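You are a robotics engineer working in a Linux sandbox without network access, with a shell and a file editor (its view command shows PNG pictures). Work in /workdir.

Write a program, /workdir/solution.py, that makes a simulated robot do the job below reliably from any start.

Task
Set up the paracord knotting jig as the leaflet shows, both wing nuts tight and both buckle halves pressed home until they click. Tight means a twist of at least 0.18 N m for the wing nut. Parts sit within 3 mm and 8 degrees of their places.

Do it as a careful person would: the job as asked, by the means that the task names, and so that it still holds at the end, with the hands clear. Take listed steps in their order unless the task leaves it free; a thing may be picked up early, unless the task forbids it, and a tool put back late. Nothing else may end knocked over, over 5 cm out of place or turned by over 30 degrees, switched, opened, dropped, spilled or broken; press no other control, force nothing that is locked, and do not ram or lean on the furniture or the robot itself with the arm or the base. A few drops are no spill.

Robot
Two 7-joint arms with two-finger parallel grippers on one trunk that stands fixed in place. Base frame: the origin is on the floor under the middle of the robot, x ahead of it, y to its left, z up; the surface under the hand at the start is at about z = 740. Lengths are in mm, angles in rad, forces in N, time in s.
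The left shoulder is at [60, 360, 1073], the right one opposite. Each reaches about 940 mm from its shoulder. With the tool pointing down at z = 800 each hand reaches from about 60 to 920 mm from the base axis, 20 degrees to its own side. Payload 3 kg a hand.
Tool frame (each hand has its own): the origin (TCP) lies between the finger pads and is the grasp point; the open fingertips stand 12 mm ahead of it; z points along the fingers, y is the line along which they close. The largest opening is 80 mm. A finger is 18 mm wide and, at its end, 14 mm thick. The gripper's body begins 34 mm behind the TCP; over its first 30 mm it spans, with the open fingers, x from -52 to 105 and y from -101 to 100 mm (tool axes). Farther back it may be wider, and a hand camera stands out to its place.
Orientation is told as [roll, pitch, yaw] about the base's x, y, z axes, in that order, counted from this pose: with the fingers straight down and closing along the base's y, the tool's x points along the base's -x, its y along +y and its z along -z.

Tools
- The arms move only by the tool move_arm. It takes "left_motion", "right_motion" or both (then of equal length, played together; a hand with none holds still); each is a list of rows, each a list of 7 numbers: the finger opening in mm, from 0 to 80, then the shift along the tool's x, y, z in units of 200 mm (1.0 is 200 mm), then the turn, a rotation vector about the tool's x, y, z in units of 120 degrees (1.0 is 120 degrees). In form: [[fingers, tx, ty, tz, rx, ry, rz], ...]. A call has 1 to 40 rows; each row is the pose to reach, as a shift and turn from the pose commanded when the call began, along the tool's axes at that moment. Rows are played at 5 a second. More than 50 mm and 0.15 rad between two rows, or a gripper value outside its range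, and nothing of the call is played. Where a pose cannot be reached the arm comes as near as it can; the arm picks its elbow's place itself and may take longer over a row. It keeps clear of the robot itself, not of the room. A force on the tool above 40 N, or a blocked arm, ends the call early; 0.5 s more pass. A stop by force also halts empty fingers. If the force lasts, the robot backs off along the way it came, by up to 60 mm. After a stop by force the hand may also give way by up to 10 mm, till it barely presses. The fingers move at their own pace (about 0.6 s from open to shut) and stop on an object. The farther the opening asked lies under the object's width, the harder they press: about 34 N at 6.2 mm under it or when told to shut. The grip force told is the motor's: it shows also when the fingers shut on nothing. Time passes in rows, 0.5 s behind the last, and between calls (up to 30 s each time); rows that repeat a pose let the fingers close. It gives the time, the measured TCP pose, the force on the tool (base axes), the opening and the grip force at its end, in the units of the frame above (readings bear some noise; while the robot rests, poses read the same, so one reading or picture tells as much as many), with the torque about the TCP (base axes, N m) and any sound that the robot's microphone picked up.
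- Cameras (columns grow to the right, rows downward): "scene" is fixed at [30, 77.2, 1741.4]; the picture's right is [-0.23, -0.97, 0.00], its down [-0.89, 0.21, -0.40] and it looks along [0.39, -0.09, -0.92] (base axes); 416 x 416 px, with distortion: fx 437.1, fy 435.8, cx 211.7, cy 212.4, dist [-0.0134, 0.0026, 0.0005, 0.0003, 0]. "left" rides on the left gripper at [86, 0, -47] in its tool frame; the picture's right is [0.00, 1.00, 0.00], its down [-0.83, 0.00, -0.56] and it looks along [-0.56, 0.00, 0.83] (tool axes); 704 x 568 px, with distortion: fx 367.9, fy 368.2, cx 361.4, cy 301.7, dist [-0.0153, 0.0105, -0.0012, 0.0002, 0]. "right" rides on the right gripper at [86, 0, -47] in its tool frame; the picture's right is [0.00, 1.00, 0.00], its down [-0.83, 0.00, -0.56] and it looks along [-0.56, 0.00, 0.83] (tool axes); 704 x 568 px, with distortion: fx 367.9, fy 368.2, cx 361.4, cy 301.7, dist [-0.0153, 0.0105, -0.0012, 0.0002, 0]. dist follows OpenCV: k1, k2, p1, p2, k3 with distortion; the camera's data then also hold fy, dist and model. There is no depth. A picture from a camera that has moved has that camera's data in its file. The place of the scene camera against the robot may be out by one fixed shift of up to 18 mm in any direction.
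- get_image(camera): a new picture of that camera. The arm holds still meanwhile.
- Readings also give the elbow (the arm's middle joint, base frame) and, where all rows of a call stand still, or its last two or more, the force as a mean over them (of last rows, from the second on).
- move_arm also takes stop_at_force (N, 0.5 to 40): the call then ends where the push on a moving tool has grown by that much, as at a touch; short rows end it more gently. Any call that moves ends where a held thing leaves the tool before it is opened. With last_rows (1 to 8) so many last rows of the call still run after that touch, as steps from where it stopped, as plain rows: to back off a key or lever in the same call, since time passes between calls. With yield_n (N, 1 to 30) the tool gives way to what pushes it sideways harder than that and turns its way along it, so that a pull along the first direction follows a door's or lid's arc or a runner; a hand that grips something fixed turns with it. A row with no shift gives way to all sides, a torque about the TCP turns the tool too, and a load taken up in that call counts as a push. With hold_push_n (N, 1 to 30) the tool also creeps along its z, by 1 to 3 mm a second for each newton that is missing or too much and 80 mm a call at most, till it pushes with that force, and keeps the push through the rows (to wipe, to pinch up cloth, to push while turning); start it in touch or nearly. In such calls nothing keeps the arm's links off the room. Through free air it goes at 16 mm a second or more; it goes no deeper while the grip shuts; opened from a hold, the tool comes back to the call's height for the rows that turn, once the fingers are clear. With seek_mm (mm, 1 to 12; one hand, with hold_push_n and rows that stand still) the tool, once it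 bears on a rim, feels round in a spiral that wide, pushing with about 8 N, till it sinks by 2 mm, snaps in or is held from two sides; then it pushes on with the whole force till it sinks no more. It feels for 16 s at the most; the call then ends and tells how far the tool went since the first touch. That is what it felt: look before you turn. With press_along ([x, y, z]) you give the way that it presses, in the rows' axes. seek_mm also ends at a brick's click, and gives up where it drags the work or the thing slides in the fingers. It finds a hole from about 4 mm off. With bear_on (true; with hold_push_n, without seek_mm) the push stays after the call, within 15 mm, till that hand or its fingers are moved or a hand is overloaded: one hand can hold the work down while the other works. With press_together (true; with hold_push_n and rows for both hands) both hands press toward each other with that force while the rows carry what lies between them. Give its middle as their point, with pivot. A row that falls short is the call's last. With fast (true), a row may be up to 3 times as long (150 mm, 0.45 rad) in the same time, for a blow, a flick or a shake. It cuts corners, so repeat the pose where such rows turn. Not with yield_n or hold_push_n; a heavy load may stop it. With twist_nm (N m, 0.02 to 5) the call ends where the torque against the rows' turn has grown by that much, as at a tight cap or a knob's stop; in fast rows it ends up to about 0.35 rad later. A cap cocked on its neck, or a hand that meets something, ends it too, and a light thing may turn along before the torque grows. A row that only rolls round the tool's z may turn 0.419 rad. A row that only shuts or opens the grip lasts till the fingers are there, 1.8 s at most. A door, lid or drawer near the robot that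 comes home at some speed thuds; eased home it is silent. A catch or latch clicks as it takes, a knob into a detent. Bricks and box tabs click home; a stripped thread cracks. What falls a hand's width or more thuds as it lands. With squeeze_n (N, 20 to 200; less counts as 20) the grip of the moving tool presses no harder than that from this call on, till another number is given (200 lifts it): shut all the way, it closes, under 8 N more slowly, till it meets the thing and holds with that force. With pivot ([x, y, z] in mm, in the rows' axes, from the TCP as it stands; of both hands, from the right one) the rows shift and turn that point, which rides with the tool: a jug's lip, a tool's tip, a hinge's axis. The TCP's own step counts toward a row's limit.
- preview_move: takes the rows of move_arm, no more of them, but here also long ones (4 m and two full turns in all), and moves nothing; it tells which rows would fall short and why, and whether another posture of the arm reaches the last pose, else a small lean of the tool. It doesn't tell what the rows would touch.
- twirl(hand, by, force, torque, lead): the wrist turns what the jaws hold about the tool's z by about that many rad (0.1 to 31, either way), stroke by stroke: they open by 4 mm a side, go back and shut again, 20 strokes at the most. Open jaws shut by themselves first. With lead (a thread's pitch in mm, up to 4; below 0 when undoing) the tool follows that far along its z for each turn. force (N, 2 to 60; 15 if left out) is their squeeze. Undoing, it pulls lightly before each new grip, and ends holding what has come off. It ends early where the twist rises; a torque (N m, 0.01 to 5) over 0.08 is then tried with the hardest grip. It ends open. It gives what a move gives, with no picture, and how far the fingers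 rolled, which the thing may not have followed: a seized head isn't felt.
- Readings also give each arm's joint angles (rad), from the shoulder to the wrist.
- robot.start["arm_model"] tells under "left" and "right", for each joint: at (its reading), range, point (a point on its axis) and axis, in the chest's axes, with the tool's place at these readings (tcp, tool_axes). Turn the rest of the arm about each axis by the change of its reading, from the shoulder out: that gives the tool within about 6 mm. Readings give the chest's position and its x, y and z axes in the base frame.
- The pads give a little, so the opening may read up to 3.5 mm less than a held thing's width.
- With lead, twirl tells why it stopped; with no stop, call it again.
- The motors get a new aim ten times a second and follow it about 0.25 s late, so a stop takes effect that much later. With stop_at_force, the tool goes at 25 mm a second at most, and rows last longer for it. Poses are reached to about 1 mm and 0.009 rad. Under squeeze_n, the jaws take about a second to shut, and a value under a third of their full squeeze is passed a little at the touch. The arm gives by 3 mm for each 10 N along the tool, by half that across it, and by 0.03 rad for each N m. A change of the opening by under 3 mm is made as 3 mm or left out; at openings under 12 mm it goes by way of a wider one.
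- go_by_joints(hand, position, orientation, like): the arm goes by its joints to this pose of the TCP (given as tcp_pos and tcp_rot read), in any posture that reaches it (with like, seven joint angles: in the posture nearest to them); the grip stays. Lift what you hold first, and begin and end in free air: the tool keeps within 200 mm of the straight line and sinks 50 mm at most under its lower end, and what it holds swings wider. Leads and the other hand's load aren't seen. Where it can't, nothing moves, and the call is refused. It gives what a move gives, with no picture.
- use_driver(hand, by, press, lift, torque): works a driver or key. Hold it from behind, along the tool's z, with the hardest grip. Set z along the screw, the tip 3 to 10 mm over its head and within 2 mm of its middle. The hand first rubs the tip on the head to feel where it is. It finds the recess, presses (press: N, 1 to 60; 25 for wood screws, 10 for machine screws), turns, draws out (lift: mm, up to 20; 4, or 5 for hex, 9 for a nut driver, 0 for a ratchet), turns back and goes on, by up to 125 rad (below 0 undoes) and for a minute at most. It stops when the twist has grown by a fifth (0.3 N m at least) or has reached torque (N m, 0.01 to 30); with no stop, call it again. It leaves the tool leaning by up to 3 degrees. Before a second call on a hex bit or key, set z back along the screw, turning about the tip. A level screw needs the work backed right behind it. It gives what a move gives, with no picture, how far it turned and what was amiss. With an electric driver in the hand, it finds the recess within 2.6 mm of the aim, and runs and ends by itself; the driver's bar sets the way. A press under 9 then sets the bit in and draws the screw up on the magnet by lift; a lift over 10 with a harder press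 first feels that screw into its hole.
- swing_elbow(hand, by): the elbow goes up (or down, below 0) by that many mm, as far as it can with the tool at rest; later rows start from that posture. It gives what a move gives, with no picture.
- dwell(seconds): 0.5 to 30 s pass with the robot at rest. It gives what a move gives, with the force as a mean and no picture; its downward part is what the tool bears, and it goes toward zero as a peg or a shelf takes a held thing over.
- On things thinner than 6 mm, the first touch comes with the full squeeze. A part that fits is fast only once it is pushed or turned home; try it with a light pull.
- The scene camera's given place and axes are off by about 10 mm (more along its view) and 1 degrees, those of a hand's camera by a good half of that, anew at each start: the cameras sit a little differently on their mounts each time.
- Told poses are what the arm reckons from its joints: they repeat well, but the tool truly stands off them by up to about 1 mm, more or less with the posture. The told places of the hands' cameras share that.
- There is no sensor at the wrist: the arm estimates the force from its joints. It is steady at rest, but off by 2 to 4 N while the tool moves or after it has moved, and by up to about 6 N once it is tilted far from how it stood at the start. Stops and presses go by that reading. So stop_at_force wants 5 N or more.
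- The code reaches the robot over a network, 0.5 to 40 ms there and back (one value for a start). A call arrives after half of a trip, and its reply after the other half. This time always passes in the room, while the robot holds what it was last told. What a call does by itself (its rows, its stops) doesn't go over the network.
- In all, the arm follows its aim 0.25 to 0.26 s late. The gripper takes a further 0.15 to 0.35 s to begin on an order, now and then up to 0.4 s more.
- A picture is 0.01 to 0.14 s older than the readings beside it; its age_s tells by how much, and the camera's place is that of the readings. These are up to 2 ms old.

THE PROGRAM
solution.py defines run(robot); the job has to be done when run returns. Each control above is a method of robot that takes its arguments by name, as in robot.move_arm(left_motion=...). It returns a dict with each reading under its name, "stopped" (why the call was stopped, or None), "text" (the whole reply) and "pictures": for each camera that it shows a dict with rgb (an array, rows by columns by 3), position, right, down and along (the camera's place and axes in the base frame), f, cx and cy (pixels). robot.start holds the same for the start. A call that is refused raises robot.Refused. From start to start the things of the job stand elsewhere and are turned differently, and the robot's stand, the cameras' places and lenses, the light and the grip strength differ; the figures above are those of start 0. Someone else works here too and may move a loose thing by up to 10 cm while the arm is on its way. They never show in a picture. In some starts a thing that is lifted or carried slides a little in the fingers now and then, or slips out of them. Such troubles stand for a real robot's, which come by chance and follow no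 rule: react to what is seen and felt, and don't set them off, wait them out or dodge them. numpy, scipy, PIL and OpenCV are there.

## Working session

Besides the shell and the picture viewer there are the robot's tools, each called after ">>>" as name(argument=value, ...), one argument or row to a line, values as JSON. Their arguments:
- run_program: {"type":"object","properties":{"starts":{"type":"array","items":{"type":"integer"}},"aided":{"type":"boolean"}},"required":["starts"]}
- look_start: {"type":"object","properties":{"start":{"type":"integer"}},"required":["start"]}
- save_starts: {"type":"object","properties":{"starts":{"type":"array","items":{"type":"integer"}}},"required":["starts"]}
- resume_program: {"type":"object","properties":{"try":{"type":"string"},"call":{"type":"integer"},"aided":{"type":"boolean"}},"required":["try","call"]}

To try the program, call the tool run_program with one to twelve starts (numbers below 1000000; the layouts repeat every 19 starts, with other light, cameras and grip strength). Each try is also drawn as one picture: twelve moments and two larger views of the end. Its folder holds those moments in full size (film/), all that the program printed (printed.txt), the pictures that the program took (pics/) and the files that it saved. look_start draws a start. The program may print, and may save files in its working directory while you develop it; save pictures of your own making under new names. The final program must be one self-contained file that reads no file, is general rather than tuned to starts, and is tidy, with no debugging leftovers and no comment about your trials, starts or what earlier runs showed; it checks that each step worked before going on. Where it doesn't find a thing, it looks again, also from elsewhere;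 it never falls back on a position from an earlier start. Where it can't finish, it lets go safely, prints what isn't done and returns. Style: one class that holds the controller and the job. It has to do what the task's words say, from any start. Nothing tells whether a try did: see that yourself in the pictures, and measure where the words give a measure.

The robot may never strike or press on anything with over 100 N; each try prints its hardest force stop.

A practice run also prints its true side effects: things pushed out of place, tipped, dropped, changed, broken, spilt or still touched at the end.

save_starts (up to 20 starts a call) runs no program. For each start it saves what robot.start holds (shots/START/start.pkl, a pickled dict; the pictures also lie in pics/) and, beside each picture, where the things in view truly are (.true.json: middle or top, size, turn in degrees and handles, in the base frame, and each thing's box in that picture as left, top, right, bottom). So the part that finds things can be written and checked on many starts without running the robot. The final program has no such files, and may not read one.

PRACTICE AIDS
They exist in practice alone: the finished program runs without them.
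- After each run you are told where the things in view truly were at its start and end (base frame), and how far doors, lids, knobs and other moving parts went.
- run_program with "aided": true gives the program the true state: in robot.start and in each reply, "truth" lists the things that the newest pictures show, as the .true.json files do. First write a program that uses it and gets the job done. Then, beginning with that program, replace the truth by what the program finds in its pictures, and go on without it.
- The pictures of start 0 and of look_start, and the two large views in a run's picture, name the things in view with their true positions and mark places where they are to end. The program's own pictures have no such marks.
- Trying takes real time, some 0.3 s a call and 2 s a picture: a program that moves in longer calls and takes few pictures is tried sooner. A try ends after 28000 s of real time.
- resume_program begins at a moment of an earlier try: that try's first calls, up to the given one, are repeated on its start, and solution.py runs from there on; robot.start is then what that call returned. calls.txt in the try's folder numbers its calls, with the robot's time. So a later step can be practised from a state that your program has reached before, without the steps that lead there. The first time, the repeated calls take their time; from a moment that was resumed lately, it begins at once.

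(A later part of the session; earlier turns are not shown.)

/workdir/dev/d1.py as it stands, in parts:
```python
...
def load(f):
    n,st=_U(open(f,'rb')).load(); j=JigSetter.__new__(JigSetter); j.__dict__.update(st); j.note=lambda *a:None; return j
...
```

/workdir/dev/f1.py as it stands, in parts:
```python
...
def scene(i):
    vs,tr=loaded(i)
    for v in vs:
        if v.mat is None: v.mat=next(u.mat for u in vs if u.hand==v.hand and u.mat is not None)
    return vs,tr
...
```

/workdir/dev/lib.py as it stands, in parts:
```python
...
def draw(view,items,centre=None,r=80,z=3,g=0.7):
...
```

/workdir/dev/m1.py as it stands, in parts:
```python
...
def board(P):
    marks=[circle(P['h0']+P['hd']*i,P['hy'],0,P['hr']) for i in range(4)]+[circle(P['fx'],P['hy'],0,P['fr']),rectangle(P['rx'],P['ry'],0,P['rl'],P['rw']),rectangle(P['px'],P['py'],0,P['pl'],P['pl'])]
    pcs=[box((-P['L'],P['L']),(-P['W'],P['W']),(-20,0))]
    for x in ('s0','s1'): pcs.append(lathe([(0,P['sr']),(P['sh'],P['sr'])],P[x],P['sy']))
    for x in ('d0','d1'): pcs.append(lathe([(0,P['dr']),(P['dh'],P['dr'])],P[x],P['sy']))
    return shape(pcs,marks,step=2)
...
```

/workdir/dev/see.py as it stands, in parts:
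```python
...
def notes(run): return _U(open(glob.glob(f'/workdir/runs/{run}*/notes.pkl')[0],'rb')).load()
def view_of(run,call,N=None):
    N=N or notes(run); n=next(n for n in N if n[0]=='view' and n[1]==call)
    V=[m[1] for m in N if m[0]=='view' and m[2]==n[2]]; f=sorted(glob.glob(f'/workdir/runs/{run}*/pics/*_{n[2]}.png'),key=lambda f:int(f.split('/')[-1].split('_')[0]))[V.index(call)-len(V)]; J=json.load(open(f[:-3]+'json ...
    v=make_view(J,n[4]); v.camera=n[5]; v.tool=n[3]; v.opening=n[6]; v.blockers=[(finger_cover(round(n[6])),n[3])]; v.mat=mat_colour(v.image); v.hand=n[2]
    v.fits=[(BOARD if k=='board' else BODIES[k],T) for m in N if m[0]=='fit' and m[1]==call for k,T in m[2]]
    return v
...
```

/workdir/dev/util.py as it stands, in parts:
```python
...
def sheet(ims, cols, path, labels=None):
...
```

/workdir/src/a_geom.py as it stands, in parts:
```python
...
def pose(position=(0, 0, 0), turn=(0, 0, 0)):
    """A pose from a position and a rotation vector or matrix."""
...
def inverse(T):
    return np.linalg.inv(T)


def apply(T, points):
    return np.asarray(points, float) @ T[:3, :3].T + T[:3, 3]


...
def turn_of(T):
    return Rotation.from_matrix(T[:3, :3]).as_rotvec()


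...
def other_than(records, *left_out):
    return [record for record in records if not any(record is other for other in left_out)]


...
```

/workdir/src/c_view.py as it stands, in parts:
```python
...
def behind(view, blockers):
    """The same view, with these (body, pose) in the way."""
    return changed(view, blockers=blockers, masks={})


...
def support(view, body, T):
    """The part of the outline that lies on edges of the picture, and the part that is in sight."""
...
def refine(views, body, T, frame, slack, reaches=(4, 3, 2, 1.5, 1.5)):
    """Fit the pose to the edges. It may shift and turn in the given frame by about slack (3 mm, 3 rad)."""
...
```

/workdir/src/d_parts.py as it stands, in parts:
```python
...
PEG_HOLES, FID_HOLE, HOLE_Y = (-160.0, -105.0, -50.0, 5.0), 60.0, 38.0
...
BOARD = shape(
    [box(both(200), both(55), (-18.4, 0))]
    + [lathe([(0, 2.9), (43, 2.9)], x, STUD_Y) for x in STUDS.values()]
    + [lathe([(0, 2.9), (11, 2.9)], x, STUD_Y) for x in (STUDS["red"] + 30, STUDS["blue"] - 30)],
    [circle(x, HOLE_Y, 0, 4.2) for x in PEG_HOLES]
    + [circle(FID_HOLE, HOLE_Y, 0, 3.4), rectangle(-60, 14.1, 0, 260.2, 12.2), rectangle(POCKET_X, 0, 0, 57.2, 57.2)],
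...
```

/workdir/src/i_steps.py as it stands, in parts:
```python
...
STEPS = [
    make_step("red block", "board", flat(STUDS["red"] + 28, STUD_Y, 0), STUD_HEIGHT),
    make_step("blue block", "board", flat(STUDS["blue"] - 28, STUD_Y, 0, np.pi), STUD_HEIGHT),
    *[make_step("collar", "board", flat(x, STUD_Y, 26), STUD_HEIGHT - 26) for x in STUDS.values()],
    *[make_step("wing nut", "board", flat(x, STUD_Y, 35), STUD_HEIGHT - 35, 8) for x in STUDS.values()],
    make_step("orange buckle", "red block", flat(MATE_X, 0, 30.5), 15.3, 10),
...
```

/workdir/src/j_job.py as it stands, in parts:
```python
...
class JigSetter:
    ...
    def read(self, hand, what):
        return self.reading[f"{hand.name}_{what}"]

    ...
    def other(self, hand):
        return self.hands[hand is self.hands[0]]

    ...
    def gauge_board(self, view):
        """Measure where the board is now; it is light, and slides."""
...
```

>>> run_program(
  starts=[120,122,123,124,125,126,128,129,130,132],
)

```text
start 120: the program ran to its end; ended at 1327 s after 762 calls; force stops 0; side effects: none; picture: runs/051_start120/film.png
truly, at the start (base frame, mm): jig board middle [710.0, 25.0, 772.0], turned -90.0 degrees; red end block middle [521.0, 215.0, 763.0], turned 176.0 degrees; nylon collar middle [844.0, 294.0, 744.0], turned 140.0 degrees; blue end block middle [565.0, -151.0, 764.0], turned -124.0 degrees; nylon collar middle [479.0, 4.0, 744.0], turned 88.0 degrees; rod block middle [542.0, -16.0, 758.0], turned -101.0 degrees; knotting rod middle [710.0, 349.0, 792.0], turned -90.0 degrees; cord peg middle [579.0, 50.0, 760.0], turned -61.0 degrees; knotting rod middle [710.0, 301.0, 792.0], turned -90.0 degrees; cord peg middle [535.0, 421.0, 760.0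], turned -18.0 degrees; knotting rod middle [660.0, 349.0, 792.0], turned -90.0 degrees; cord peg middle [487.0, 126.0, 760.0], turned -140.0 degrees; knotting rod middle [660.0, 301.0, 792.0], turned -90.0 degrees; cord peg middle [579.0, 415.0, 760.0], turned -171.0 degrees; core ball middle [498.0, -235.0, 754.0], turned -138.0 degrees; rod spacer middle [591.0, 120.0, 745.0], turned -45.0 degrees
truly, at the end (base frame, mm): jig board middle [705.0, 25.0, 772.0], turned -91.0 degrees; red end block middle [686.0, 172.0, 783.0], turned -91.0 degrees; nylon collar middle [682.0, -47.0, 790.0], turned -161.0 degrees; blue end block middle [682.0, -19.0, 784.0], turned 89.0 degrees; nylon collar middle [686.0, 201.0, 790.0], turned 72.0 degrees; rod block middle [702.0, -125.0, 764.0], turned -91.0 degrees; knotting rod middle [717.0, -140.0, 809.0], turned -76.0 degrees; cord peg middle [743.0, 20.0, 766.0], turned -61.0 degrees; knotting rod middle [688.0, -111.0, 809.0], turned -105.0 degrees; cord peg middle [745.0, 130.0, 766.0], turned -18.0 degrees; knotting rod middle [717.0, -111.0, 809.0], turned -76.0 degrees; cord peg middle [744.0, 75.0, 766.0], turned -142.0 degrees; knotting rod middle [687.0, -140.0, 809.0], turned -136.0 degrees; cord peg middle [745.0, 185.0, 766.0], turned -97.0 degrees; core ball middle [702.0, -125.0, 795.0], turned -64.0 degrees; rod spacer middle [703.0, -125.0, 849.0], turned -1.0 degrees
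762 calls 1327.3 s, fitted 20

start 122: the program ran to its end; ended at 1419 s after 812 calls; force stops 0; side effects: none; picture: runs/051_start122/film.png
truly, at the start (base frame, mm): jig board middle [510.0, 125.0, 772.0], turned -90.0 degrees; red end block middle [319.0, 73.0, 763.0], turned -101.0 degrees; nylon collar middle [362.0, 260.0, 744.0], turned 153.0 degrees; blue end block middle [305.0, -46.0, 764.0], turned 110.0 degrees; nylon collar middle [310.0, -264.0, 744.0], turned 126.0 degrees; rod block middle [378.0, 178.0, 758.0], turned -79.0 degrees; knotting rod middle [510.0, 449.0, 792.0], turned -90.0 degrees; cord peg middle [354.0, 348.0, 760.0], turned -6.0 degrees; knotting rod middle [510.0, 401.0, 792.0], turned -90.0 degrees; cord peg middle [484.0, 505.0, 760.0], turned -39.0 degrees; knotting rod middle [460.0, 449.0, 792.0], turned -90.0 degrees; cord peg middle [421.0, 334.0, 760.0], turned 145.0 degrees; knotting rod middle [460.0, 401.0, 792.0], turned -90.0 degrees; cord peg middle [410.0, 276.0, 760.0], turned -147.0 degrees; core ball middle [487.0, -107.0, 754.0], turned -173.0 degrees; rod spacer middle [402.0, 76.0, 745.0], turned 127.0 degrees
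truly, at the end (base frame, mm): jig board middle [508.0, 124.0, 772.0], turned -90.0 degrees; red end block middle [486.0, 271.0, 783.0], turned -90.0 degrees; nylon collar middle [486.0, 51.0, 790.0], turned 107.0 degrees; blue end block middle [485.0, 79.0, 784.0], turned 90.0 degrees; nylon collar middle [486.0, 300.0, 790.0], turned 156.0 degrees; rod block middle [507.0, -25.0, 764.0], turned 180.0 degrees; knotting rod middle [493.0, -11.0, 809.0], turned -180.0 degrees; cord peg middle [546.0, 229.0, 766.0], turned 39.0 degrees; knotting rod middle [493.0, -40.0, 809.0], turned -60.0 degrees; cord peg middle [546.0, 119.0, 766.0], turned 51.0 degrees; knotting rod middle [521.0, -40.0, 809.0], turned -45.0 degrees; cord peg middle [546.0, 284.0, 766.0], turned 146.0 degrees; knotting rod middle [522.0, -11.0, 809.0], turned 135.0 degrees; cord peg middle [546.0, 174.0, 766.0], turned -132.0 degrees; core ball middle [507.0, -25.0, 795.0], turned 113.0 degrees; rod spacer middle [506.0, -25.0, 849.0], turned 90.0 degrees
812 calls 1419.4 s, fitted 20

start 123: the program ran to its end; ended at 1601 s after 930 calls; force stops 0; side effects: none; picture: runs/051_start123/film.png
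truly, at the start (base frame, mm): jig board middle [510.0, 25.0, 772.0], turned -90.0 degrees; red end block middle [400.0, 194.0, 763.0], turned 81.0 degrees; nylon collar middle [314.0, 257.0, 744.0], turned -122.0 degrees; blue end block middle [305.0, -121.0, 764.0], turned -108.0 degrees; nylon collar middle [607.0, -265.0, 744.0], turned -83.0 degrees; rod block middle [356.0, 86.0, 758.0], turned -79.0 degrees; knotting rod middle [542.0, 351.0, 792.0], turned -86.0 degrees; cord peg middle [311.0, 329.0, 760.0], turned 54.0 degrees; knotting rod middle [545.0, 303.0, 792.0], turned -86.0 degrees; cord peg middle [288.0, 191.0, 760.0], turned -101.0 degrees; knotting rod middle [492.0, 347.0, 792.0], turned -86.0 degrees; cord peg middle [603.0, 324.0, 747.0], turned -82.0 degrees; knotting rod middle [495.0, 299.0, 792.0], turned -86.0 degrees; cord peg middle [575.0, 418.0, 760.0], turned 86.0 degrees; core ball middle [272.0, -292.0, 754.0], turned -116.0 degrees; rod spacer middle [313.0, 6.0, 745.0], turned 21.0 degrees
truly, at the end (base frame, mm): jig board middle [507.0, 24.0, 772.0], turned -90.0 degrees; red end block middle [483.0, 171.0, 783.0], turned -90.0 degrees; nylon collar middle [483.0, 199.0, 790.0], turned -121.0 degrees; blue end block middle [486.0, -21.0, 784.0], turned 90.0 degrees; nylon collar middle [486.0, -49.0, 790.0], turned -113.0 degrees; rod block middle [508.0, -127.0, 764.0], turned -180.0 degrees; knotting rod middle [494.0, -112.0, 809.0], turned -175.0 degrees; cord peg middle [544.0, 129.0, 766.0], turned 54.0 degrees; knotting rod middle [494.0, -142.0, 809.0], turned -56.0 degrees; cord peg middle [545.0, 75.0, 766.0], turned -131.0 degrees; knotting rod middle [522.0, -112.0, 809.0], turned 139.0 degrees; cord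 peg middle [544.0, 184.0, 766.0], turned -145.0 degrees; knotting rod middle [523.0, -141.0, 809.0], turned -44.0 degrees; cord peg middle [545.0, 19.0, 766.0], turned 161.0 degrees; core ball middle [508.0, -127.0, 795.0], turned -115.0 degrees; rod spacer middle [508.0, -127.0, 849.0], turned 1.0 degrees
Trouble: the right hand missed the orange buckle
Trouble: the right hand did not get there: stopped in row 28 (right hand): the held thing left the tool; the commanded pose is now
930 calls 1601.2 s, fitted 20

start 124: the program ran to its end; ended at 1726 s after 987 calls; force stops 0; side effects: none; picture: runs/051_start124/film.png
truly, at the start (base frame, mm): jig board middle [610.0, 25.0, 772.0], turned -90.0 degrees; red end block middle [446.0, 240.0, 763.0], turned -95.0 degrees; nylon collar middle [412.0, 4.0, 744.0], turned -63.0 degrees; blue end block middle [420.0, -118.0, 764.0], turned -91.0 degrees; nylon collar middle [445.0, -201.0, 744.0], turned 127.0 degrees; rod block middle [462.0, 70.0, 758.0], turned 2.0 degrees; knotting rod middle [617.0, 382.0, 792.0], turned -96.0 degrees; cord peg middle [503.0, 138.0, 760.0], turned 49.0 degrees; knotting rod middle [612.0, 335.0, 792.0], turned -96.0 degrees; cord peg middle [438.0, 148.0, 760.0], turned 25.0 degrees; knotting rod middle [567.0, 387.0, 792.0], turned -96.0 degrees; cord peg middle [503.0, 277.0, 760.0], turned 75.0 degrees; knotting rod middle [563.0, 339.0, 792.0], turned -96.0 degrees; cord peg middle [631.0, 271.0, 760.0], turned -67.0 degrees; core ball middle [599.0, -388.0, 754.0], turned -65.0 degrees; rod spacer middle [496.0, -3.0, 745.0], turned -83.0 degrees
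truly, at the end (base frame, mm): jig board middle [610.0, 24.0, 772.0], turned -90.0 degrees; red end block middle [588.0, 171.0, 783.0], turned -90.0 degrees; nylon collar middle [588.0, 199.0, 790.0], turned 72.0 degrees; blue end block middle [589.0, -20.0, 784.0], turned 90.0 degrees; nylon collar middle [589.0, -49.0, 790.0], turned 67.0 degrees; rod block middle [612.0, -126.0, 764.0], turned 0.0 degrees; knotting rod middle [597.0, -112.0, 809.0], turned 173.0 degrees; cord peg middle [647.0, 185.0, 766.0], turned 52.0 degrees; knotting rod middle [597.0, -141.0, 809.0], turned -67.0 degrees; cord peg middle [648.0, 129.0, 766.0], turned 11.0 degrees; knotting rod middle [626.0, -141.0, 809.0], turned -49.0 degrees; cord peg middle [648.0, 74.0, 766.0], turned 165.0 degrees; knotting rod middle [626.0, -112.0, 809.0], turned 129.0 degrees; cord peg middle [649.0, 19.0, 766.0], turned 38.0 degrees; core ball middle [612.0, -126.0, 795.0], turned -155.0 degrees; rod spacer middle [613.0, -127.0, 849.0], turned -90.0 degrees
Trouble: the blue block was not found
Trouble: the right hand did not get there: stopped in row 3 (right hand): the held thing left the tool; the commanded pose is now 
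Trouble: the right hand did not get there: stopped in row 3 (right hand): the held thing left the tool; the commanded pose is now 
987 calls 1726.5 s, fitted 20

start 125: the program ran to its end; ended at 1410 s after 826 calls; force stops 0; side effects: none; picture: runs/051_start125/film.png
truly, at the start (base frame, mm): jig board middle [560.0, -25.0, 772.0], turned -90.0 degrees; red end block middle [386.0, 133.0, 763.0], turned -102.0 degrees; nylon collar middle [457.0, 52.0, 744.0], turned -113.0 degrees; blue end block middle [379.0, -162.0, 764.0], turned 70.0 degrees; nylon collar middle [669.0, -297.0, 744.0], turned 51.0 degrees; rod block middle [430.0, -47.0, 758.0], turned 169.0 degrees; knotting rod middle [568.0, 310.0, 792.0], turned -94.0 degrees; cord peg middle [318.0, 198.0, 760.0], turned -130.0 degrees; knotting rod middle [564.0, 262.0, 792.0], turned -94.0 degrees; cord peg middle [714.0, 351.0, 760.0], turned -173.0 degrees; knotting rod middle [518.0, 314.0, 792.0], turned -94.0 degrees; cord peg middle [353.0, 216.0, 760.0], turned 0.0 degrees; knotting rod middle [514.0, 266.0, 792.0], turned -94.0 degrees; cord peg middle [639.0, 347.0, 760.0], turned -15.0 degrees; core ball middle [509.0, -262.0, 754.0], turned 4.0 degrees; rod spacer middle [345.0, 18.0, 745.0], turned -86.0 degrees
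truly, at the end (base frame, mm): jig board middle [560.0, -24.0, 772.0], turned -90.0 degrees; red end block middle [537.0, 123.0, 783.0], turned -90.0 degrees; nylon collar middle [537.0, 151.0, 790.0], turned -155.0 degrees; blue end block middle [538.0, -69.0, 784.0], turned 90.0 degrees; nylon collar middle [538.0, -97.0, 790.0], turned 21.0 degrees; rod block middle [561.0, -174.0, 764.0], turned -90.0 degrees; knotting rod middle [576.0, -189.0, 809.0], turned 175.0 degrees; cord peg middle [597.0, 136.0, 766.0], turned -129.0 degrees; knotting rod middle [576.0, -160.0, 809.0], turned -66.0 degrees; cord peg middle [598.0, -29.0, 766.0], turned -173.0 degrees; knotting rod middle [547.0, -189.0, 809.0], turned 130.0 degrees; cord peg middle [597.0, 81.0, 766.0], turned 1.0 degrees; knotting rod middle [547.0, -160.0, 809.0], turned -49.0 degrees; cord peg middle [598.0, 26.0, 766.0], turned -14.0 degrees; core ball middle [561.0, -174.0, 795.0], turned -25.0 degrees; rod spacer middle [562.0, -174.0, 849.0], turned -90.0 degrees
826 calls 1409.8 s, fitted 20

start 126: the program ran to its end; ended at 1460 s after 840 calls; force stops 0; side effects: none; picture: runs/051_start126/film.png
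truly, at the start (base frame, mm): jig board middle [610.0, -75.0, 772.0], turned -90.0 degrees; red end block middle [465.0, 112.0, 763.0], turned 103.0 degrees; nylon collar middle [693.0, 199.0, 744.0], turned -153.0 degrees; blue end block middle [424.0, -171.0, 764.0], turned -103.0 degrees; nylon collar middle [398.0, -281.0, 744.0], turned 111.0 degrees; rod block middle [490.0, -16.0, 758.0], turned 170.0 degrees; knotting rod middle [622.0, 273.0, 792.0], turned -93.0 degrees; cord peg middle [389.0, 39.0, 760.0], turned -99.0 degrees; knotting rod middle [619.0, 225.0, 792.0], turned -93.0 degrees; cord peg middle [460.0, 336.0, 760.0], turned 158.0 degrees; knotting rod middle [572.0, 276.0, 792.0], turned -93.0 degrees; cord peg middle [522.0, 278.0, 765.0], turned -127.0 degrees; knotting rod middle [569.0, 228.0, 792.0], turned -93.0 degrees; cord peg middle [405.0, 184.0, 760.0], turned 60.0 degrees; core ball middle [498.0, -288.0, 754.0], turned -177.0 degrees; rod spacer middle [401.0, -56.0, 745.0], turned 121.0 degrees
truly, at the end (base frame, mm): jig board middle [609.0, -77.0, 772.0], turned -89.0 degrees; red end block middle [585.0, 70.0, 783.0], turned -90.0 degrees; nylon collar middle [588.0, -149.0, 790.0], turned 28.0 degrees; blue end block middle [587.0, -122.0, 784.0], turned 91.0 degrees; nylon collar middle [585.0, 98.0, 790.0], turned 127.0 degrees; rod block middle [610.0, -227.0, 764.0], turned -90.0 degrees; knotting rod middle [596.0, -212.0, 809.0], turned -111.0 degrees; cord peg middle [647.0, -81.0, 766.0], turned -113.0 degrees; knotting rod middle [626.0, -241.0, 809.0], turned -63.0 degrees; cord peg middle [646.0, 83.0, 766.0], turned -112.0 degrees; knotting rod middle [596.0, -241.0, 809.0], turned -93.0 degrees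; cord peg middle [646.0, -27.0, 766.0], turned -127.0 degrees; knotting rod middle [625.0, -212.0, 809.0], turned -141.0 degrees; cord peg middle [646.0, 29.0, 766.0], turned 61.0 degrees; core ball middle [610.0, -227.0, 795.0], turned -177.0 degrees; rod spacer middle [611.0, -227.0, 849.0], turned 90.0 degrees
840 calls 1459.8 s, fitted 20

start 128: the program ran to its end; ended at 1330 s after 790 calls; force stops 0; side effects: none; picture: runs/051_start128/film.png
truly, at the start (base frame, mm): jig board middle [547.0, -5.0, 772.0], turned 88.0 degrees; red end block middle [373.0, 202.0, 763.0], turned -96.0 degrees; nylon collar middle [433.0, 199.0, 744.0], turned 7.0 degrees; blue end block middle [346.0, -100.0, 764.0], turned -91.0 degrees; nylon collar middle [632.0, -241.0, 744.0], turned -73.0 degrees; rod block middle [421.0, 75.0, 758.0], turned -102.0 degrees; knotting rod middle [560.0, 349.0, 792.0], turned -90.0 degrees; cord peg middle [553.0, 232.0, 760.0], turned -176.0 degrees; knotting rod middle [560.0, 301.0, 792.0], turned -90.0 degrees; cord peg middle [741.0, 274.0, 760.0], turned 128.0 degrees; knotting rod middle [510.0, 349.0, 792.0], turned -90.0 degrees; cord peg middle [412.0, 406.0, 760.0], turned -150.0 degrees; knotting rod middle [510.0, 301.0, 792.0], turned -90.0 degrees; cord peg middle [693.0, 290.0, 760.0], turned -5.0 degrees; core ball middle [451.0, -86.0, 754.0], turned 159.0 degrees; rod spacer middle [380.0, -11.0, 745.0], turned -78.0 degrees
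truly, at the end (base frame, mm): jig board middle [547.0, -7.0, 772.0], turned 89.0 degrees; red end block middle [566.0, -155.0, 783.0], turned 88.0 degrees; nylon collar middle [571.0, 65.0, 790.0], turned 80.0 degrees; blue end block middle [570.0, 37.0, 784.0], turned -91.0 degrees; nylon collar middle [565.0, -183.0, 790.0], turned -44.0 degrees; rod block middle [550.0, 143.0, 764.0], turned -91.0 degrees; knotting rod middle [537.0, 158.0, 809.0], turned 179.0 degrees; cord peg middle [506.0, -111.0, 766.0], turned -85.0 degrees; knotting rod middle [536.0, 129.0, 809.0], turned -46.0 degrees; cord peg middle [505.0, -166.0, 766.0], turned -173.0 degrees; knotting rod middle [566.0, 158.0, 809.0], turned -46.0 degrees; cord peg middle [508.0, -56.0, 766.0], turned -150.0 degrees; knotting rod middle [565.0, 128.0, 809.0], turned -47.0 degrees; cord peg middle [509.0, -1.0, 766.0], turned 38.0 degrees; core ball middle [550.0, 143.0, 795.0], turned 113.0 degrees; rod spacer middle [550.0, 142.0, 849.0], turned -1.0 degrees
790 calls 1330.1 s, fitted 20

start 129: the program ran to its end; ended at 1459 s after 826 calls; force stops 0; side effects: none; picture: runs/051_start129/film.png
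truly, at the start (base frame, mm): jig board middle [496.0, 89.0, 772.0], turned 94.0 degrees; red end block middle [313.0, 169.0, 763.0], turned 64.0 degrees; nylon collar middle [574.0, 509.0, 744.0], turned -80.0 degrees; blue end block middle [338.0, -9.0, 764.0], turned -84.0 degrees; nylon collar middle [339.0, 90.0, 744.0], turned -146.0 degrees; rod block middle [376.0, 266.0, 758.0], turned -101.0 degrees; knotting rod middle [539.0, 449.0, 792.0], turned -90.0 degrees; cord peg middle [335.0, 425.0, 760.0], turned 106.0 degrees; knotting rod middle [540.0, 401.0, 792.0], turned -90.0 degrees; cord peg middle [296.0, 485.0, 760.0], turned 131.0 degrees; knotting rod middle [489.0, 449.0, 792.0], turned -90.0 degrees; cord peg middle [724.0, 413.0, 760.0], turned 81.0 degrees; knotting rod middle [490.0, 401.0, 792.0], turned -90.0 degrees; cord peg middle [374.0, 329.0, 760.0], turned 161.0 degrees; core ball middle [442.0, -218.0, 774.0], turned 17.0 degrees; rod spacer middle [304.0, 347.0, 745.0], turned 157.0 degrees
truly, at the end (base frame, mm): jig board middle [493.0, 89.0, 772.0], turned 94.0 degrees; red end block middle [525.0, -56.0, 783.0], turned 93.0 degrees; nylon collar middle [510.0, 164.0, 790.0], turned 30.0 degrees; blue end block middle [512.0, 136.0, 784.0], turned -87.0 degrees; nylon collar middle [526.0, -84.0, 790.0], turned -143.0 degrees; rod block middle [483.0, 239.0, 764.0], turned -87.0 degrees; knotting rod middle [468.0, 253.0, 809.0], turned -166.0 degrees; cord peg middle [458.0, 37.0, 766.0], turned 19.0 degrees; knotting rod middle [469.0, 223.0, 809.0], turned -42.0 degrees; cord peg middle [461.0, -18.0, 766.0], turned -75.0 degrees; knotting rod middle [499.0, 225.0, 809.0], turned -42.0 degrees; cord peg middle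 [465.0, -73.0, 766.0], turned 42.0 degrees; knotting rod middle [497.0, 254.0, 809.0], turned -41.0 degrees; cord peg middle [454.0, 92.0, 766.0], turned 164.0 degrees; core ball middle [483.0, 239.0, 795.0], turned -9.0 degrees; rod spacer middle [483.0, 238.0, 849.0], turned -177.0 degrees
826 calls 1458.6 s, fitted 20

start 130: the program ran to its end; ended at 1511 s after 883 calls; force stops 0; side effects: none; picture: runs/051_start130/film.png
truly, at the start (base frame, mm): jig board middle [710.0, 25.0, 772.0], turned -90.0 degrees; red end block middle [511.0, 131.0, 763.0], turned 119.0 degrees; nylon collar middle [595.0, -63.0, 744.0], turned -174.0 degrees; blue end block middle [519.0, -91.0, 764.0], turned 104.0 degrees; nylon collar middle [485.0, -223.0, 744.0], turned -72.0 degrees; rod block middle [597.0, 186.0, 758.0], turned -83.0 degrees; knotting rod middle [704.0, 323.0, 792.0], turned -91.0 degrees; cord peg middle [522.0, 30.0, 760.0], turned -81.0 degrees; knotting rod middle [703.0, 275.0, 792.0], turned -91.0 degrees; cord peg middle [824.0, 280.0, 760.0], turned -93.0 degrees; knotting rod middle [654.0, 324.0, 792.0], turned -91.0 degrees; cord peg middle [665.0, 385.0, 760.0], turned 55.0 degrees; knotting rod middle [653.0, 276.0, 792.0], turned -91.0 degrees; cord peg middle [510.0, 383.0, 760.0], turned -59.0 degrees; core ball middle [615.0, -249.0, 774.0], turned 96.0 degrees; rod spacer middle [578.0, 22.0, 745.0], turned -103.0 degrees
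truly, at the end (base frame, mm): jig board middle [712.0, 24.0, 772.0], turned -89.0 degrees; red end block middle [689.0, 171.0, 783.0], turned -89.0 degrees; nylon collar middle [689.0, 199.0, 790.0], turned 126.0 degrees; blue end block middle [691.0, -21.0, 784.0], turned 90.0 degrees; nylon collar middle [691.0, -49.0, 790.0], turned -86.0 degrees; rod block middle [714.0, -126.0, 764.0], turned 1.0 degrees; knotting rod middle [729.0, -141.0, 809.0], turned -46.0 degrees; cord peg middle [751.0, 20.0, 766.0], turned -80.0 degrees; knotting rod middle [700.0, -113.0, 809.0], turned -106.0 degrees; cord peg middle [749.0, 184.0, 766.0], turned -78.0 degrees; knotting rod middle [729.0, -112.0, 809.0], turned -76.0 degrees; cord peg middle [750.0, 74.0, 766.0], turned 146.0 degrees; knotting rod middle [700.0, -141.0, 809.0], turned -136.0 degrees; cord peg middle [750.0, 129.0, 766.0], turned -29.0 degrees; core ball middle [714.0, -126.0, 795.0], turned 170.0 degrees; rod spacer middle [715.0, -127.0, 849.0], turned -89.0 degrees
Trouble: the left hand missed the wing nut
883 calls 1510.6 s, fitted 20

start 132: the program ran to its end; ended at 1741 s after 1022 calls; force stops 0; side effects: none; picture: runs/051_start132/film.png
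truly, at the start (base frame, mm): jig board middle [510.0, 25.0, 772.0], turned -90.0 degrees; red end block middle [377.0, 197.0, 763.0], turned 15.0 degrees; nylon collar middle [353.0, 137.0, 744.0], turned -21.0 degrees; blue end block middle [314.0, -108.0, 764.0], turned -76.0 degrees; rod block middle [394.0, 65.0, 758.0], turned -174.0 degrees; knotting rod middle [510.0, 349.0, 792.0], turned -90.0 degrees; cord peg middle [368.0, 407.0, 760.0], turned -157.0 degrees; knotting rod middle [510.0, 301.0, 792.0], turned -90.0 degrees; cord peg middle [285.0, 143.0, 760.0], turned 1.0 degrees; knotting rod middle [460.0, 349.0, 792.0], turned -90.0 degrees; cord peg middle [301.0, 392.0, 760.0], turned 27.0 degrees; knotting rod middle [460.0, 301.0, 792.0], turned -90.0 degrees; cord peg middle [571.0, 289.0, 747.0], turned 88.0 degrees; core ball middle [360.0, -203.0, 754.0], turned -20.0 degrees; rod spacer middle [304.0, 60.0, 745.0], turned -165.0 degrees; lacing fid middle [510.0, -253.0, 784.0], turned -90.0 degrees
truly, at the end (base frame, mm): jig board middle [509.0, 27.0, 772.0], turned -90.0 degrees; red end block middle [487.0, 174.0, 783.0], turned -90.0 degrees; nylon collar middle [487.0, 202.0, 790.0], turned -36.0 degrees; blue end block middle [486.0, -17.0, 784.0], turned 90.0 degrees; nylon collar middle [487.0, -45.0, 790.0], turned 125.0 degrees; rod block middle [509.0, -123.0, 764.0], turned 90.0 degrees; knotting rod middle [494.0, -109.0, 809.0], turned 180.0 degrees; cord peg middle [547.0, 77.0, 766.0], turned -67.0 degrees; knotting rod middle [494.0, -138.0, 809.0], turned -60.0 degrees; cord peg middle [547.0, 22.0, 766.0], turned -29.0 degrees; knotting rod middle [523.0, -109.0, 809.0], turned 135.0 degrees; cord peg middle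 [547.0, 132.0, 766.0], turned 28.0 degrees; knotting rod middle [523.0, -138.0, 809.0], turned -45.0 degrees; cord peg middle [547.0, 188.0, 766.0], turned -56.0 degrees; core ball middle [509.0, -123.0, 795.0], turned -51.0 degrees; rod spacer middle [509.0, -123.0, 849.0], turned 90.0 degrees
Trouble: the fid is not in its place
Trouble: the fid is not in its place
1022 calls 1740.8 s, fitted 20
```

```bash
cd /workdir; cat dev/tr.sh; dev/tr.sh 051_start132 14 8
```

```text
#!/bin/bash
# tr.sh run [before] [after]
for r in runs/$1*; do grep -q ^Trouble $r/log.txt && echo "## $r"; grep -v "torque grew\|twist False\| shows \|heard: thud" $r/log.txt | grep -B${2:-2} -A${3:-0} "^Trouble" | sed 's/stopped in row/row/; s/; the commanded.*//; s/the force on the tool changed by as much as was asked/FORCE/; s/  */ /g; s/\[ /[/g; s/the .* hand did not get there: //' | grep -v "^--" | cut -c1-130; done
## runs/051_start132
 743 1300.0 load 0.65 [-0.39 -0.03 0.59] [-0.1 -0.4 -0. ] 0.7
 747 1307.5 mouth False 8.42
 748 1309.1 lower 0.92 [-0.21 -0.28 -1.06]
 752 1312.0 == 18 peg
 752 1312.0 plan peg [550. 290. 748.] left cost 6.04 lean 0.00 yaw -0.01
 767 1334.8 load 0.61 [-0.83 -0.03 1.55] [0. 0.6 0. ] 1.8
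 782 1356.0 load 0.48 [-1.38 -0.07 -1.03] [0.2 0.9 0. ] 1.7
 785 1362.0 mouth False 9.02
 786 1363.4 lower 0.32 [0.04 0.51 -0.32]
 790 1366.5 == 19 fid
 790 1366.5 plan fid [510. -253. 746.] right cost 2.09 lean 0.00 yaw 1.05
 804 1393.9 load 0.62 [-1.09 -0.06 -0.57] [0. -0.2 0. ] 1.4
 807 1400.0 mouth False 10.28
 808 1401.5 lower 1.58 [0.14 0.37 -1.58]
Trouble: the fid is not in its place
 891 1493.6 place fid 0.45 [-0.97 2.51 6. ]
 891 1493.6 stock [509. 28.] 2 fid45 MISSING []
 891 1493.6 == 19 fid
 891 1493.6 plan fid [546. -30. 752.] left cost 2.62 lean 0.00 yaw -2.36
 898 1511.8 confirm 0.34 [0.79 0.39] True
 907 1521.4 load 0.61 [0.06 0.08 7.71] [-0.2 0. -0. ] -0.1
 907 1521.4 base 0.87 [0.92 -0.2 -0.41] [0. 0. 0.]
 909 1525.9 mouth False 12.01
 910 1527.1 lower 11.91 [0.52 0.36 -11.91]
 911 1529.4 feel 11.61 [1.25 0.9 -11.61]
 [912 move_arm] the left tool went since the first touch: [0.7, -1.9, -3.6]
 912 1546.1 feel 7.91 [0.87 2.77 -7.91]
 [913 move_arm] the left tool went since the first touch: [-0.2, 2.7, -13.7] / row 3 (left hand): it sank and bears again, or is h
 913 1550.2 feel -5.79 [2.19 0.33 5.79]
Trouble: the fid is not in its place
 969 1612.7 place fid 0.27 [2.81 3.49 16. ]
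 969 1612.7 stock [509. 28.] 2 fid55 MISSING []
 969 1612.7 == 19 fid
 969 1612.7 plan fid [548. -34. 749.] left cost 2.62 lean 0.00 yaw -2.36
 976 1652.9 confirm 0.42 [-4.15 -4.18] True
 985 1662.8 load 0.65 [0.47 -0.03 3.32] [-0.1 0.1 -0. ] -0.7
 985 1662.8 base 0.86 [0.58 -0.22 -0.46] [0. 0. 0.]
 989 1669.7 mouth False 12.17
```

View /workdir/runs/051_start132/film.png

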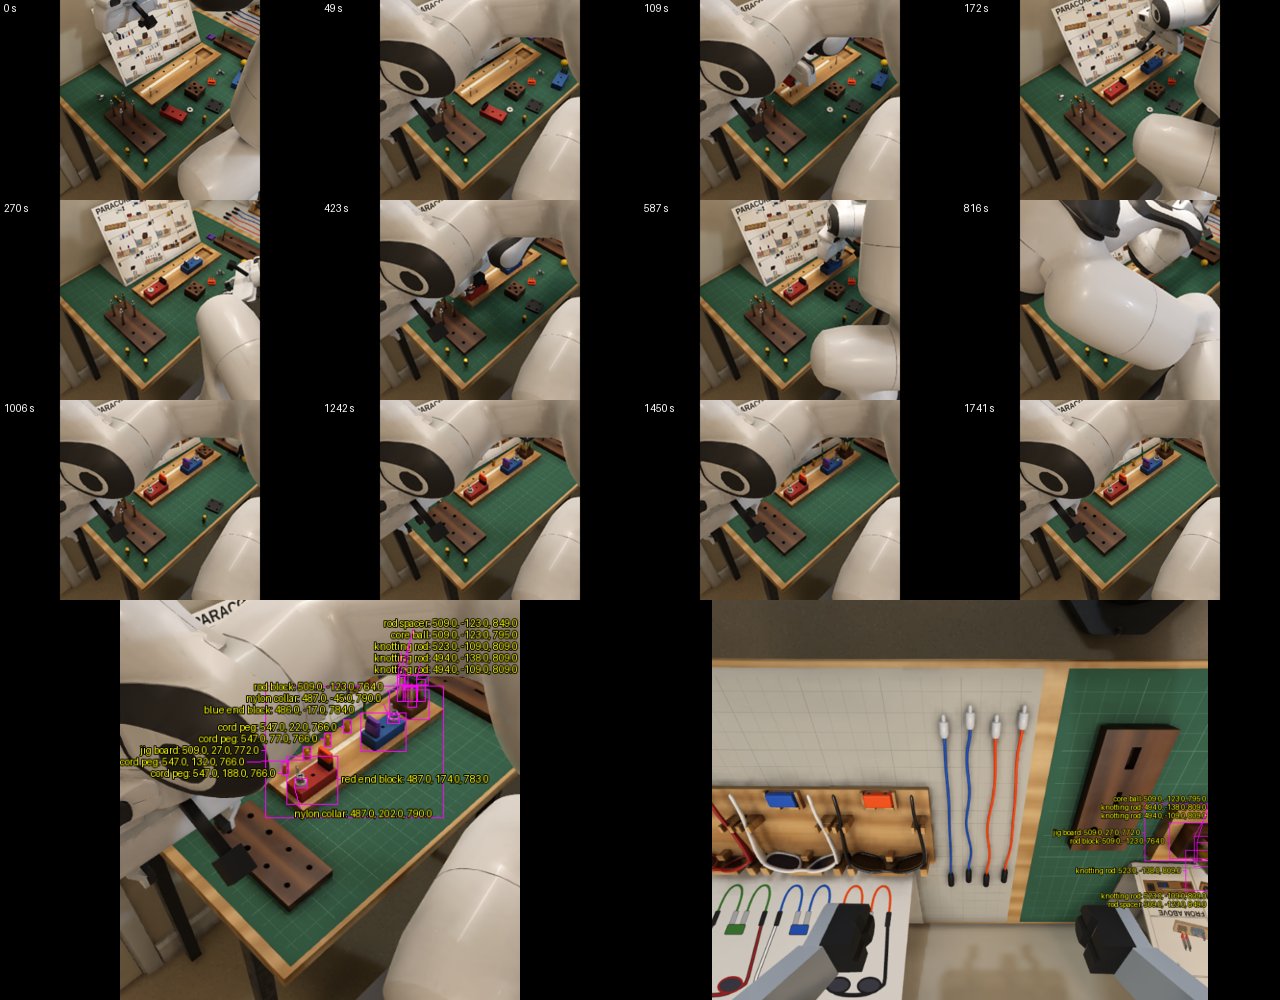

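```bash
cd /workdir; export OMP_NUM_THREADS=1 OPENBLAS_NUM_THREADS=1; sed -n '/== 19 fid/,$p' runs/051_start132/log.txt | cut -c1-170 | tail -22; cat dev/pics.py; cat dev/d1.py | head -50; python - <<'EOF'
exec(open('/workdir/dev/d1.py').read())
N=notes('051_start132')
for n in N:
    if n[0]=='shows' and n[2]=='fid': print(n[1], round(n[3],2), round(n[4],2), n[5][:3,3].round(1), np.degrees(turn_of(n[5])).round(1))
EOF
```

```text
 911 1529.4 feel 11.61 [  1.25   0.9  -11.61]
   [912 move_arm] the left tool went since the first touch: [0.7, -1.9, -3.6]
 912 1546.1 feel 7.91 [ 0.87  2.77 -7.91]
   [913 move_arm] the left tool went since the first touch: [-0.2, 2.7, -13.7] / stopped in row 3 (left hand): it sank and bears again, or is held from two sides
 913 1550.2 feel -5.79 [2.19 0.33 5.79]
Trouble: the fid is not in its place
 969 1612.7 place fid 0.27 [ 2.81  3.49 16.  ]
 969 1612.7 stock [509.  28.] 2 fid55 MISSING []
 969 1612.7 == 19 fid
 969 1612.7 plan fid [548. -34. 749.] left cost 2.62 lean 0.00 yaw -2.36
 976 1652.9 confirm 0.42 [-4.15 -4.18] True
 985 1662.8 load 0.65 [ 0.47 -0.03  3.32] [-0.1  0.1 -0. ] -0.7
 985 1662.8 base 0.86 [ 0.58 -0.22 -0.46] [0. 0. 0.]
 989 1669.7 mouth False 12.17
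 990 1670.8 lower 12.17 [ -0.05   0.71 -12.17]
 991 1673.1 feel 12.07 [ -0.08   1.16 -12.07]
   [992 move_arm] the left tool went since the first touch: [-1.2, -3.3, -3.7]
 992 1689.8 feel 8.27 [-2.9   3.46 -8.27]
   [993 move_arm] the left tool went since the first touch: [-3.5, 2.6, -16.0] / stopped in row 3 (left hand): it sank and bears again, or is held from two sides
 993 1701.0 feel -7.53 [-4.79 -0.4   7.54]
 997 1703.9 shows 0.54 0.79 [-0.1  0.5  0. ] [-0.1  0.1  0. ]
The jig is set up.
"""pics.py run:call[:depth,radius] ... nearest view at or before the call"""
exec(open('/workdir/dev/d1.py').read())
ims=[]
for a in sys.argv[1:]:
    run,c,*z=a.split(':'); N=notes(run); c=max(n[1] for n in N if n[0]=='view' and n[1]<=int(c)); v=view_of(run,c,N)
    d,r=map(float,z[0].split(',')) if z else (0,0)
    im=draw(v,v.fits,apply(v.tool,(0,0,d)),r=r,z=200/r) if z else cv2.resize(draw(v,v.fits,None,z=1),(496,400)); im=np.ascontiguousarray(im)
    cv2.putText(im,f'{run} {c}',(3,14),0,0.5,(255,255,0)); ims.append(im)
sheet(ims,min(len(ims),4),'/workdir/dev/v/a.png')
exec(open('/workdir/dev/see.py').read().rsplit("\nif __name__",1)[0])
def load(f):
    n,st=_U(open(f,'rb')).load(); j=JigSetter.__new__(JigSetter); j.__dict__.update(st); j.note=lambda *a:None; return j
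def nm(b): return next((k for k,v in {**BODIES,'BOARD':BOARD,'RACK':RACK,'STAND':STAND,**dict(zip(('BENCH','WALL','TRAY','LEAF2'),SURROUNDINGS))}.items() if v is b),'hand')
812 0.29 0.79 [ 0.7 -0.  -0. ] [ 0.  -0.2 -0. ]
816 0.17 0.78 [-0.3  0.1  0. ] [-0.1 -0.2 -0. ]
820 0.31 0.72 [-0.1  0.3 -0. ] [-0.1  0.  -0. ]
827 0.34 0.79 [ 0.1 -1.2  0. ] [ 0. -0.  0.]
831 0.39 0.79 [ 0.1 -1.6  0. ] [0.5 0.  0. ]
838 0.33 0.8 [ 1.4  0.  -0. ] [-0.   0.5  0. ]
842 0.31 0.75 [-0.8  0.3  0. ] [-0.  -0.2 -0. ]
846 0.18 0.78 [ 0.7 -0.3 -0. ] [ 0.   0.1 -0. ]
850 0.28 0.7 [-0.2  0.4 -0. ] [-0.1 -0.  -0. ]
917 0.37 0.79 [0.3 0.1 0. ] [-0.   0.3  0. ]
924 0.17 0.78 [-0.4  0.1  0. ] [-0.  -0.1 -0. ]
928 0.27 0.7 [ 0.2  0.2 -0. ] [-0.   0.2 -0. ]
997 0.54 0.79 [-0.1  0.5  0. ] [-0.1  0.1  0. ]
1001 0.24 0.79 [-0.2  1.1  0. ] [ 0.1 -0.  -0. ]
1005 0.15 0.79 [-0.1 -0.   0. ] [ 0.  -0.1  0. ]
1012 0.68 0.8 [ 0.4 -0.6  0.1] [ 0.2  0.3 -0. ]
1016 0.4 0.75 [ 0.8 -0.3 -0. ] [ 0.1  0.3 -0. ]
```

```bash
cd /workdir; export OMP_NUM_THREADS=1 OPENBLAS_NUM_THREADS=1; cat dev/see.py | head -60; python - <<'EOF'
exec(open('/workdir/dev/d1.py').read())
run='051_start132'; N=notes(run); j=load(f'/workdir/runs/{run}/ck790.pkl')
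P=apply(j.scene.board,(FID_HOLE,HOLE_Y,25))
ims=[]
for c in (812,816,820,827,831,838,842,846,850,997,1012,1016):
    v=view_of(run,c,N); im=np.ascontiguousarray(draw(v,[],P,r=60,z=2.6)); cv2.putText(im,str(c),(3,14),0,0.5,(255,255,0)); ims.append(im)
sheet(ims,4,'/workdir/dev/v/a.png')
EOF
```

```text
"""see.py run call[:x,y,r] ... : pictures of a run (turned upright), with the fitted outlines"""
exec(open('/workdir/dev/lib.py').read()); CFG={}
exec(open('/workdir/dev/harness.py').read())
def notes(run): return _U(open(glob.glob(f'/workdir/runs/{run}*/notes.pkl')[0],'rb')).load()
def view_of(run,call,N=None):
    N=N or notes(run); n=next(n for n in N if n[0]=='view' and n[1]==call)
    V=[m[1] for m in N if m[0]=='view' and m[2]==n[2]]; f=sorted(glob.glob(f'/workdir/runs/{run}*/pics/*_{n[2]}.png'),key=lambda f:int(f.split('/')[-1].split('_')[0]))[V.index(call)-len(V)]; J=json.load(open(f[:-3]+'json')); J['rgb']=cv2.imread(f)[:,:,::-1]
    v=make_view(J,n[4]); v.camera=n[5]; v.tool=n[3]; v.opening=n[6]; v.blockers=[(finger_cover(round(n[6])),n[3])]; v.mat=mat_colour(v.image); v.hand=n[2]
    v.fits=[(BOARD if k=='board' else BODIES[k],T) for m in N if m[0]=='fit' and m[1]==call for k,T in m[2]]
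    return v
if __name__=='__main__':
    run=sys.argv[1]; N=notes(run); ims=[]
    for a in sys.argv[2:]:
        c,*z=a.split(':'); raw=c.endswith('r'); v=view_of(run,int(c.rstrip('r')),N); it=[] if raw else v.fits
        if z:
            d,r=map(float,z[0].split(',')); im=draw(v,it,apply(v.tool,(0,0,d)),r=r,z=250/r)
        else: im=draw(v,it,None,z=1)
        cv2.putText(im,a,(3,14),0,0.5,(255,255,0)); ims.append(im)
    sheet(ims,min(len(ims),4 if ims[0].shape[1]<600 else 3),'/workdir/dev/v/a.png')
```

View /workdir/dev/v/a.png

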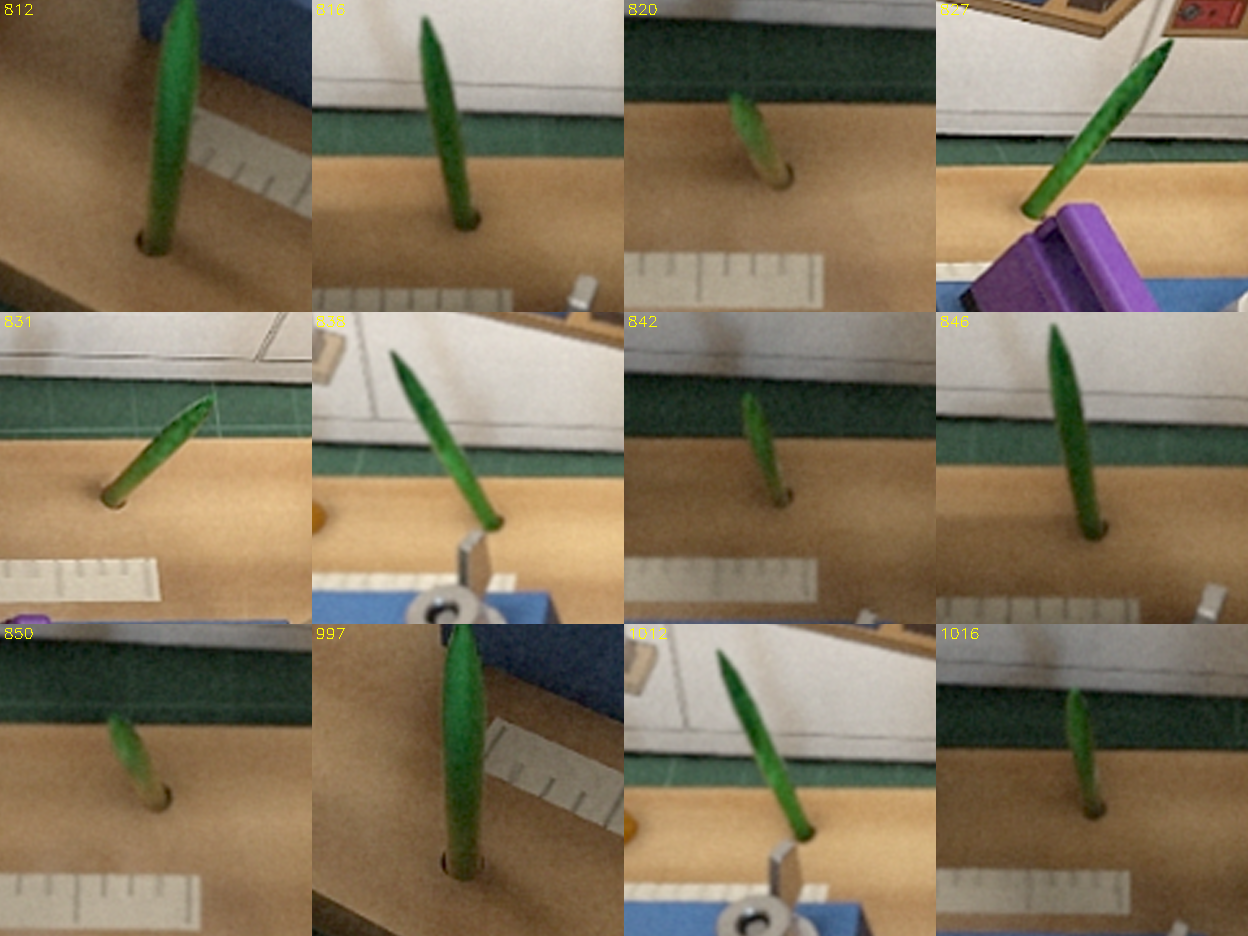

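```bash
cd /workdir; export OMP_NUM_THREADS=1 OPENBLAS_NUM_THREADS=1; python dev/pics.py 051_start132:804:40,110 051_start132:907:40,110 051_start132:985:40,110 051_start132:898:70,110; python - <<'EOF'
exec(open('/workdir/dev/d1.py').read())
run='051_start132'; N=notes(run); j=load(f'/workdir/runs/{run}/ck790.pkl')
st=STEPS[-1]; part=Record(kind=st.kind,pose=st.place,step=st,done=True); j.fitted.append(part)
for c in (812,816,820,827,831,838,842,846,850,917,924,928,997,1001,1005,1012,1016):
    v=view_of(run,c,N); j.gauge_board(v); board=j.scene.board; kind=part.kind
    others = [(other.kind.body, board @ other.pose) for other in other_than(j.fitted, part)]
    view = behind(v, v.blockers[:1] + others + [(BOARD, board)]); T=board@part.pose
    out=[]
    for t in [(0,0,0),*(0.045*np.array([X,-X,Y,-Y]))]:
        U=T@pose(Z*8,t)@pose(-Z*8)
        fit=refine([view],kind.body,U,U@pose(Z*8),[.5,.5,.5,.02,.02,0]); out.append((support(view,kind.body,fit)[0],fit))
    s,f=max(out,key=lambda o:o[0]); D=inverse(T)@f
    print(c,np.round([o[0] for o in out],2),apply(D,(0,0,40)).round(1),np.degrees(turn_of(D)).round(1))
EOF
```

```text
812 [0.27 0.29 0.23 0.21 0.49] [-2.  -0.3 39.9] [ 0.4 -3.6  0. ]
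816 [0.18 0.17 0.16 0.17 0.74] [-2.8  0.2 39.9] [-0.2 -4.9 -0. ]
820 [0.3  0.24 0.34 0.25 0.53] [-2.6 -0.1 39.9] [ 0.1 -4.   0. ]
827 [0.28 0.22 0.78 0.21 0.86] [-3.1  1.  39.6] [-1.5 -5.1 -0. ]
831 [0.24 0.22 0.68 0.15 0.71] [-2.8  1.  39.8] [-1.2 -4.3 -0. ]
838 [0.36 0.67 0.16 0.19 0.73] [-2.5 -0.3 39.9] [ 0.5 -4.1  0. ]
842 [0.28 0.27 0.29 0.31 0.45] [-2.5 -0.4 39.9] [ 0.5 -4.1  0. ]
846 [0.16 0.16 0.15 0.15 0.75] [-2.9  0.2 39.9] [-0.1 -5.  -0. ]
850 [0.28 0.24 0.3  0.27 0.27] [ 0.1  1.5 40. ] [-2.6  0.1 -0. ]
917 [0.36 0.42 0.33 0.32 0.46] [-1.4 -0.1 40. ] [ 0.4 -3.   0. ]
924 [0.18 0.17 0.17 0.16 0.59] [-2.9  0.1 39.9] [-0.1 -4.8 -0. ]
928 [0.28 0.27 0.24 0.27 0.31] [-1.9 -0.3 39.9] [ 0.4 -3.1  0. ]
997 [0.53 0.56 0.55 0.37 0.4 ] [ 0.7 -1.1 40. ] [2.4 0.4 0. ]
1001 [0.2  0.2  0.41 0.21 0.34] [-1.1  2.7 39.9] [-3.1 -0.5  0. ]
1005 [0.15 0.2  0.71 0.19 0.74] [-3.1  1.8 39.8] [-1.7 -4.2 -0. ]
1012 [0.7  0.64 0.72 0.64 0.7 ] [-1.3  1.1 40. ] [-2.1 -1.8  0. ]
1016 [0.4  0.49 0.49 0.3  0.56] [-1.3  0.2 40. ] [-0.2 -2.6 -0. ]
```

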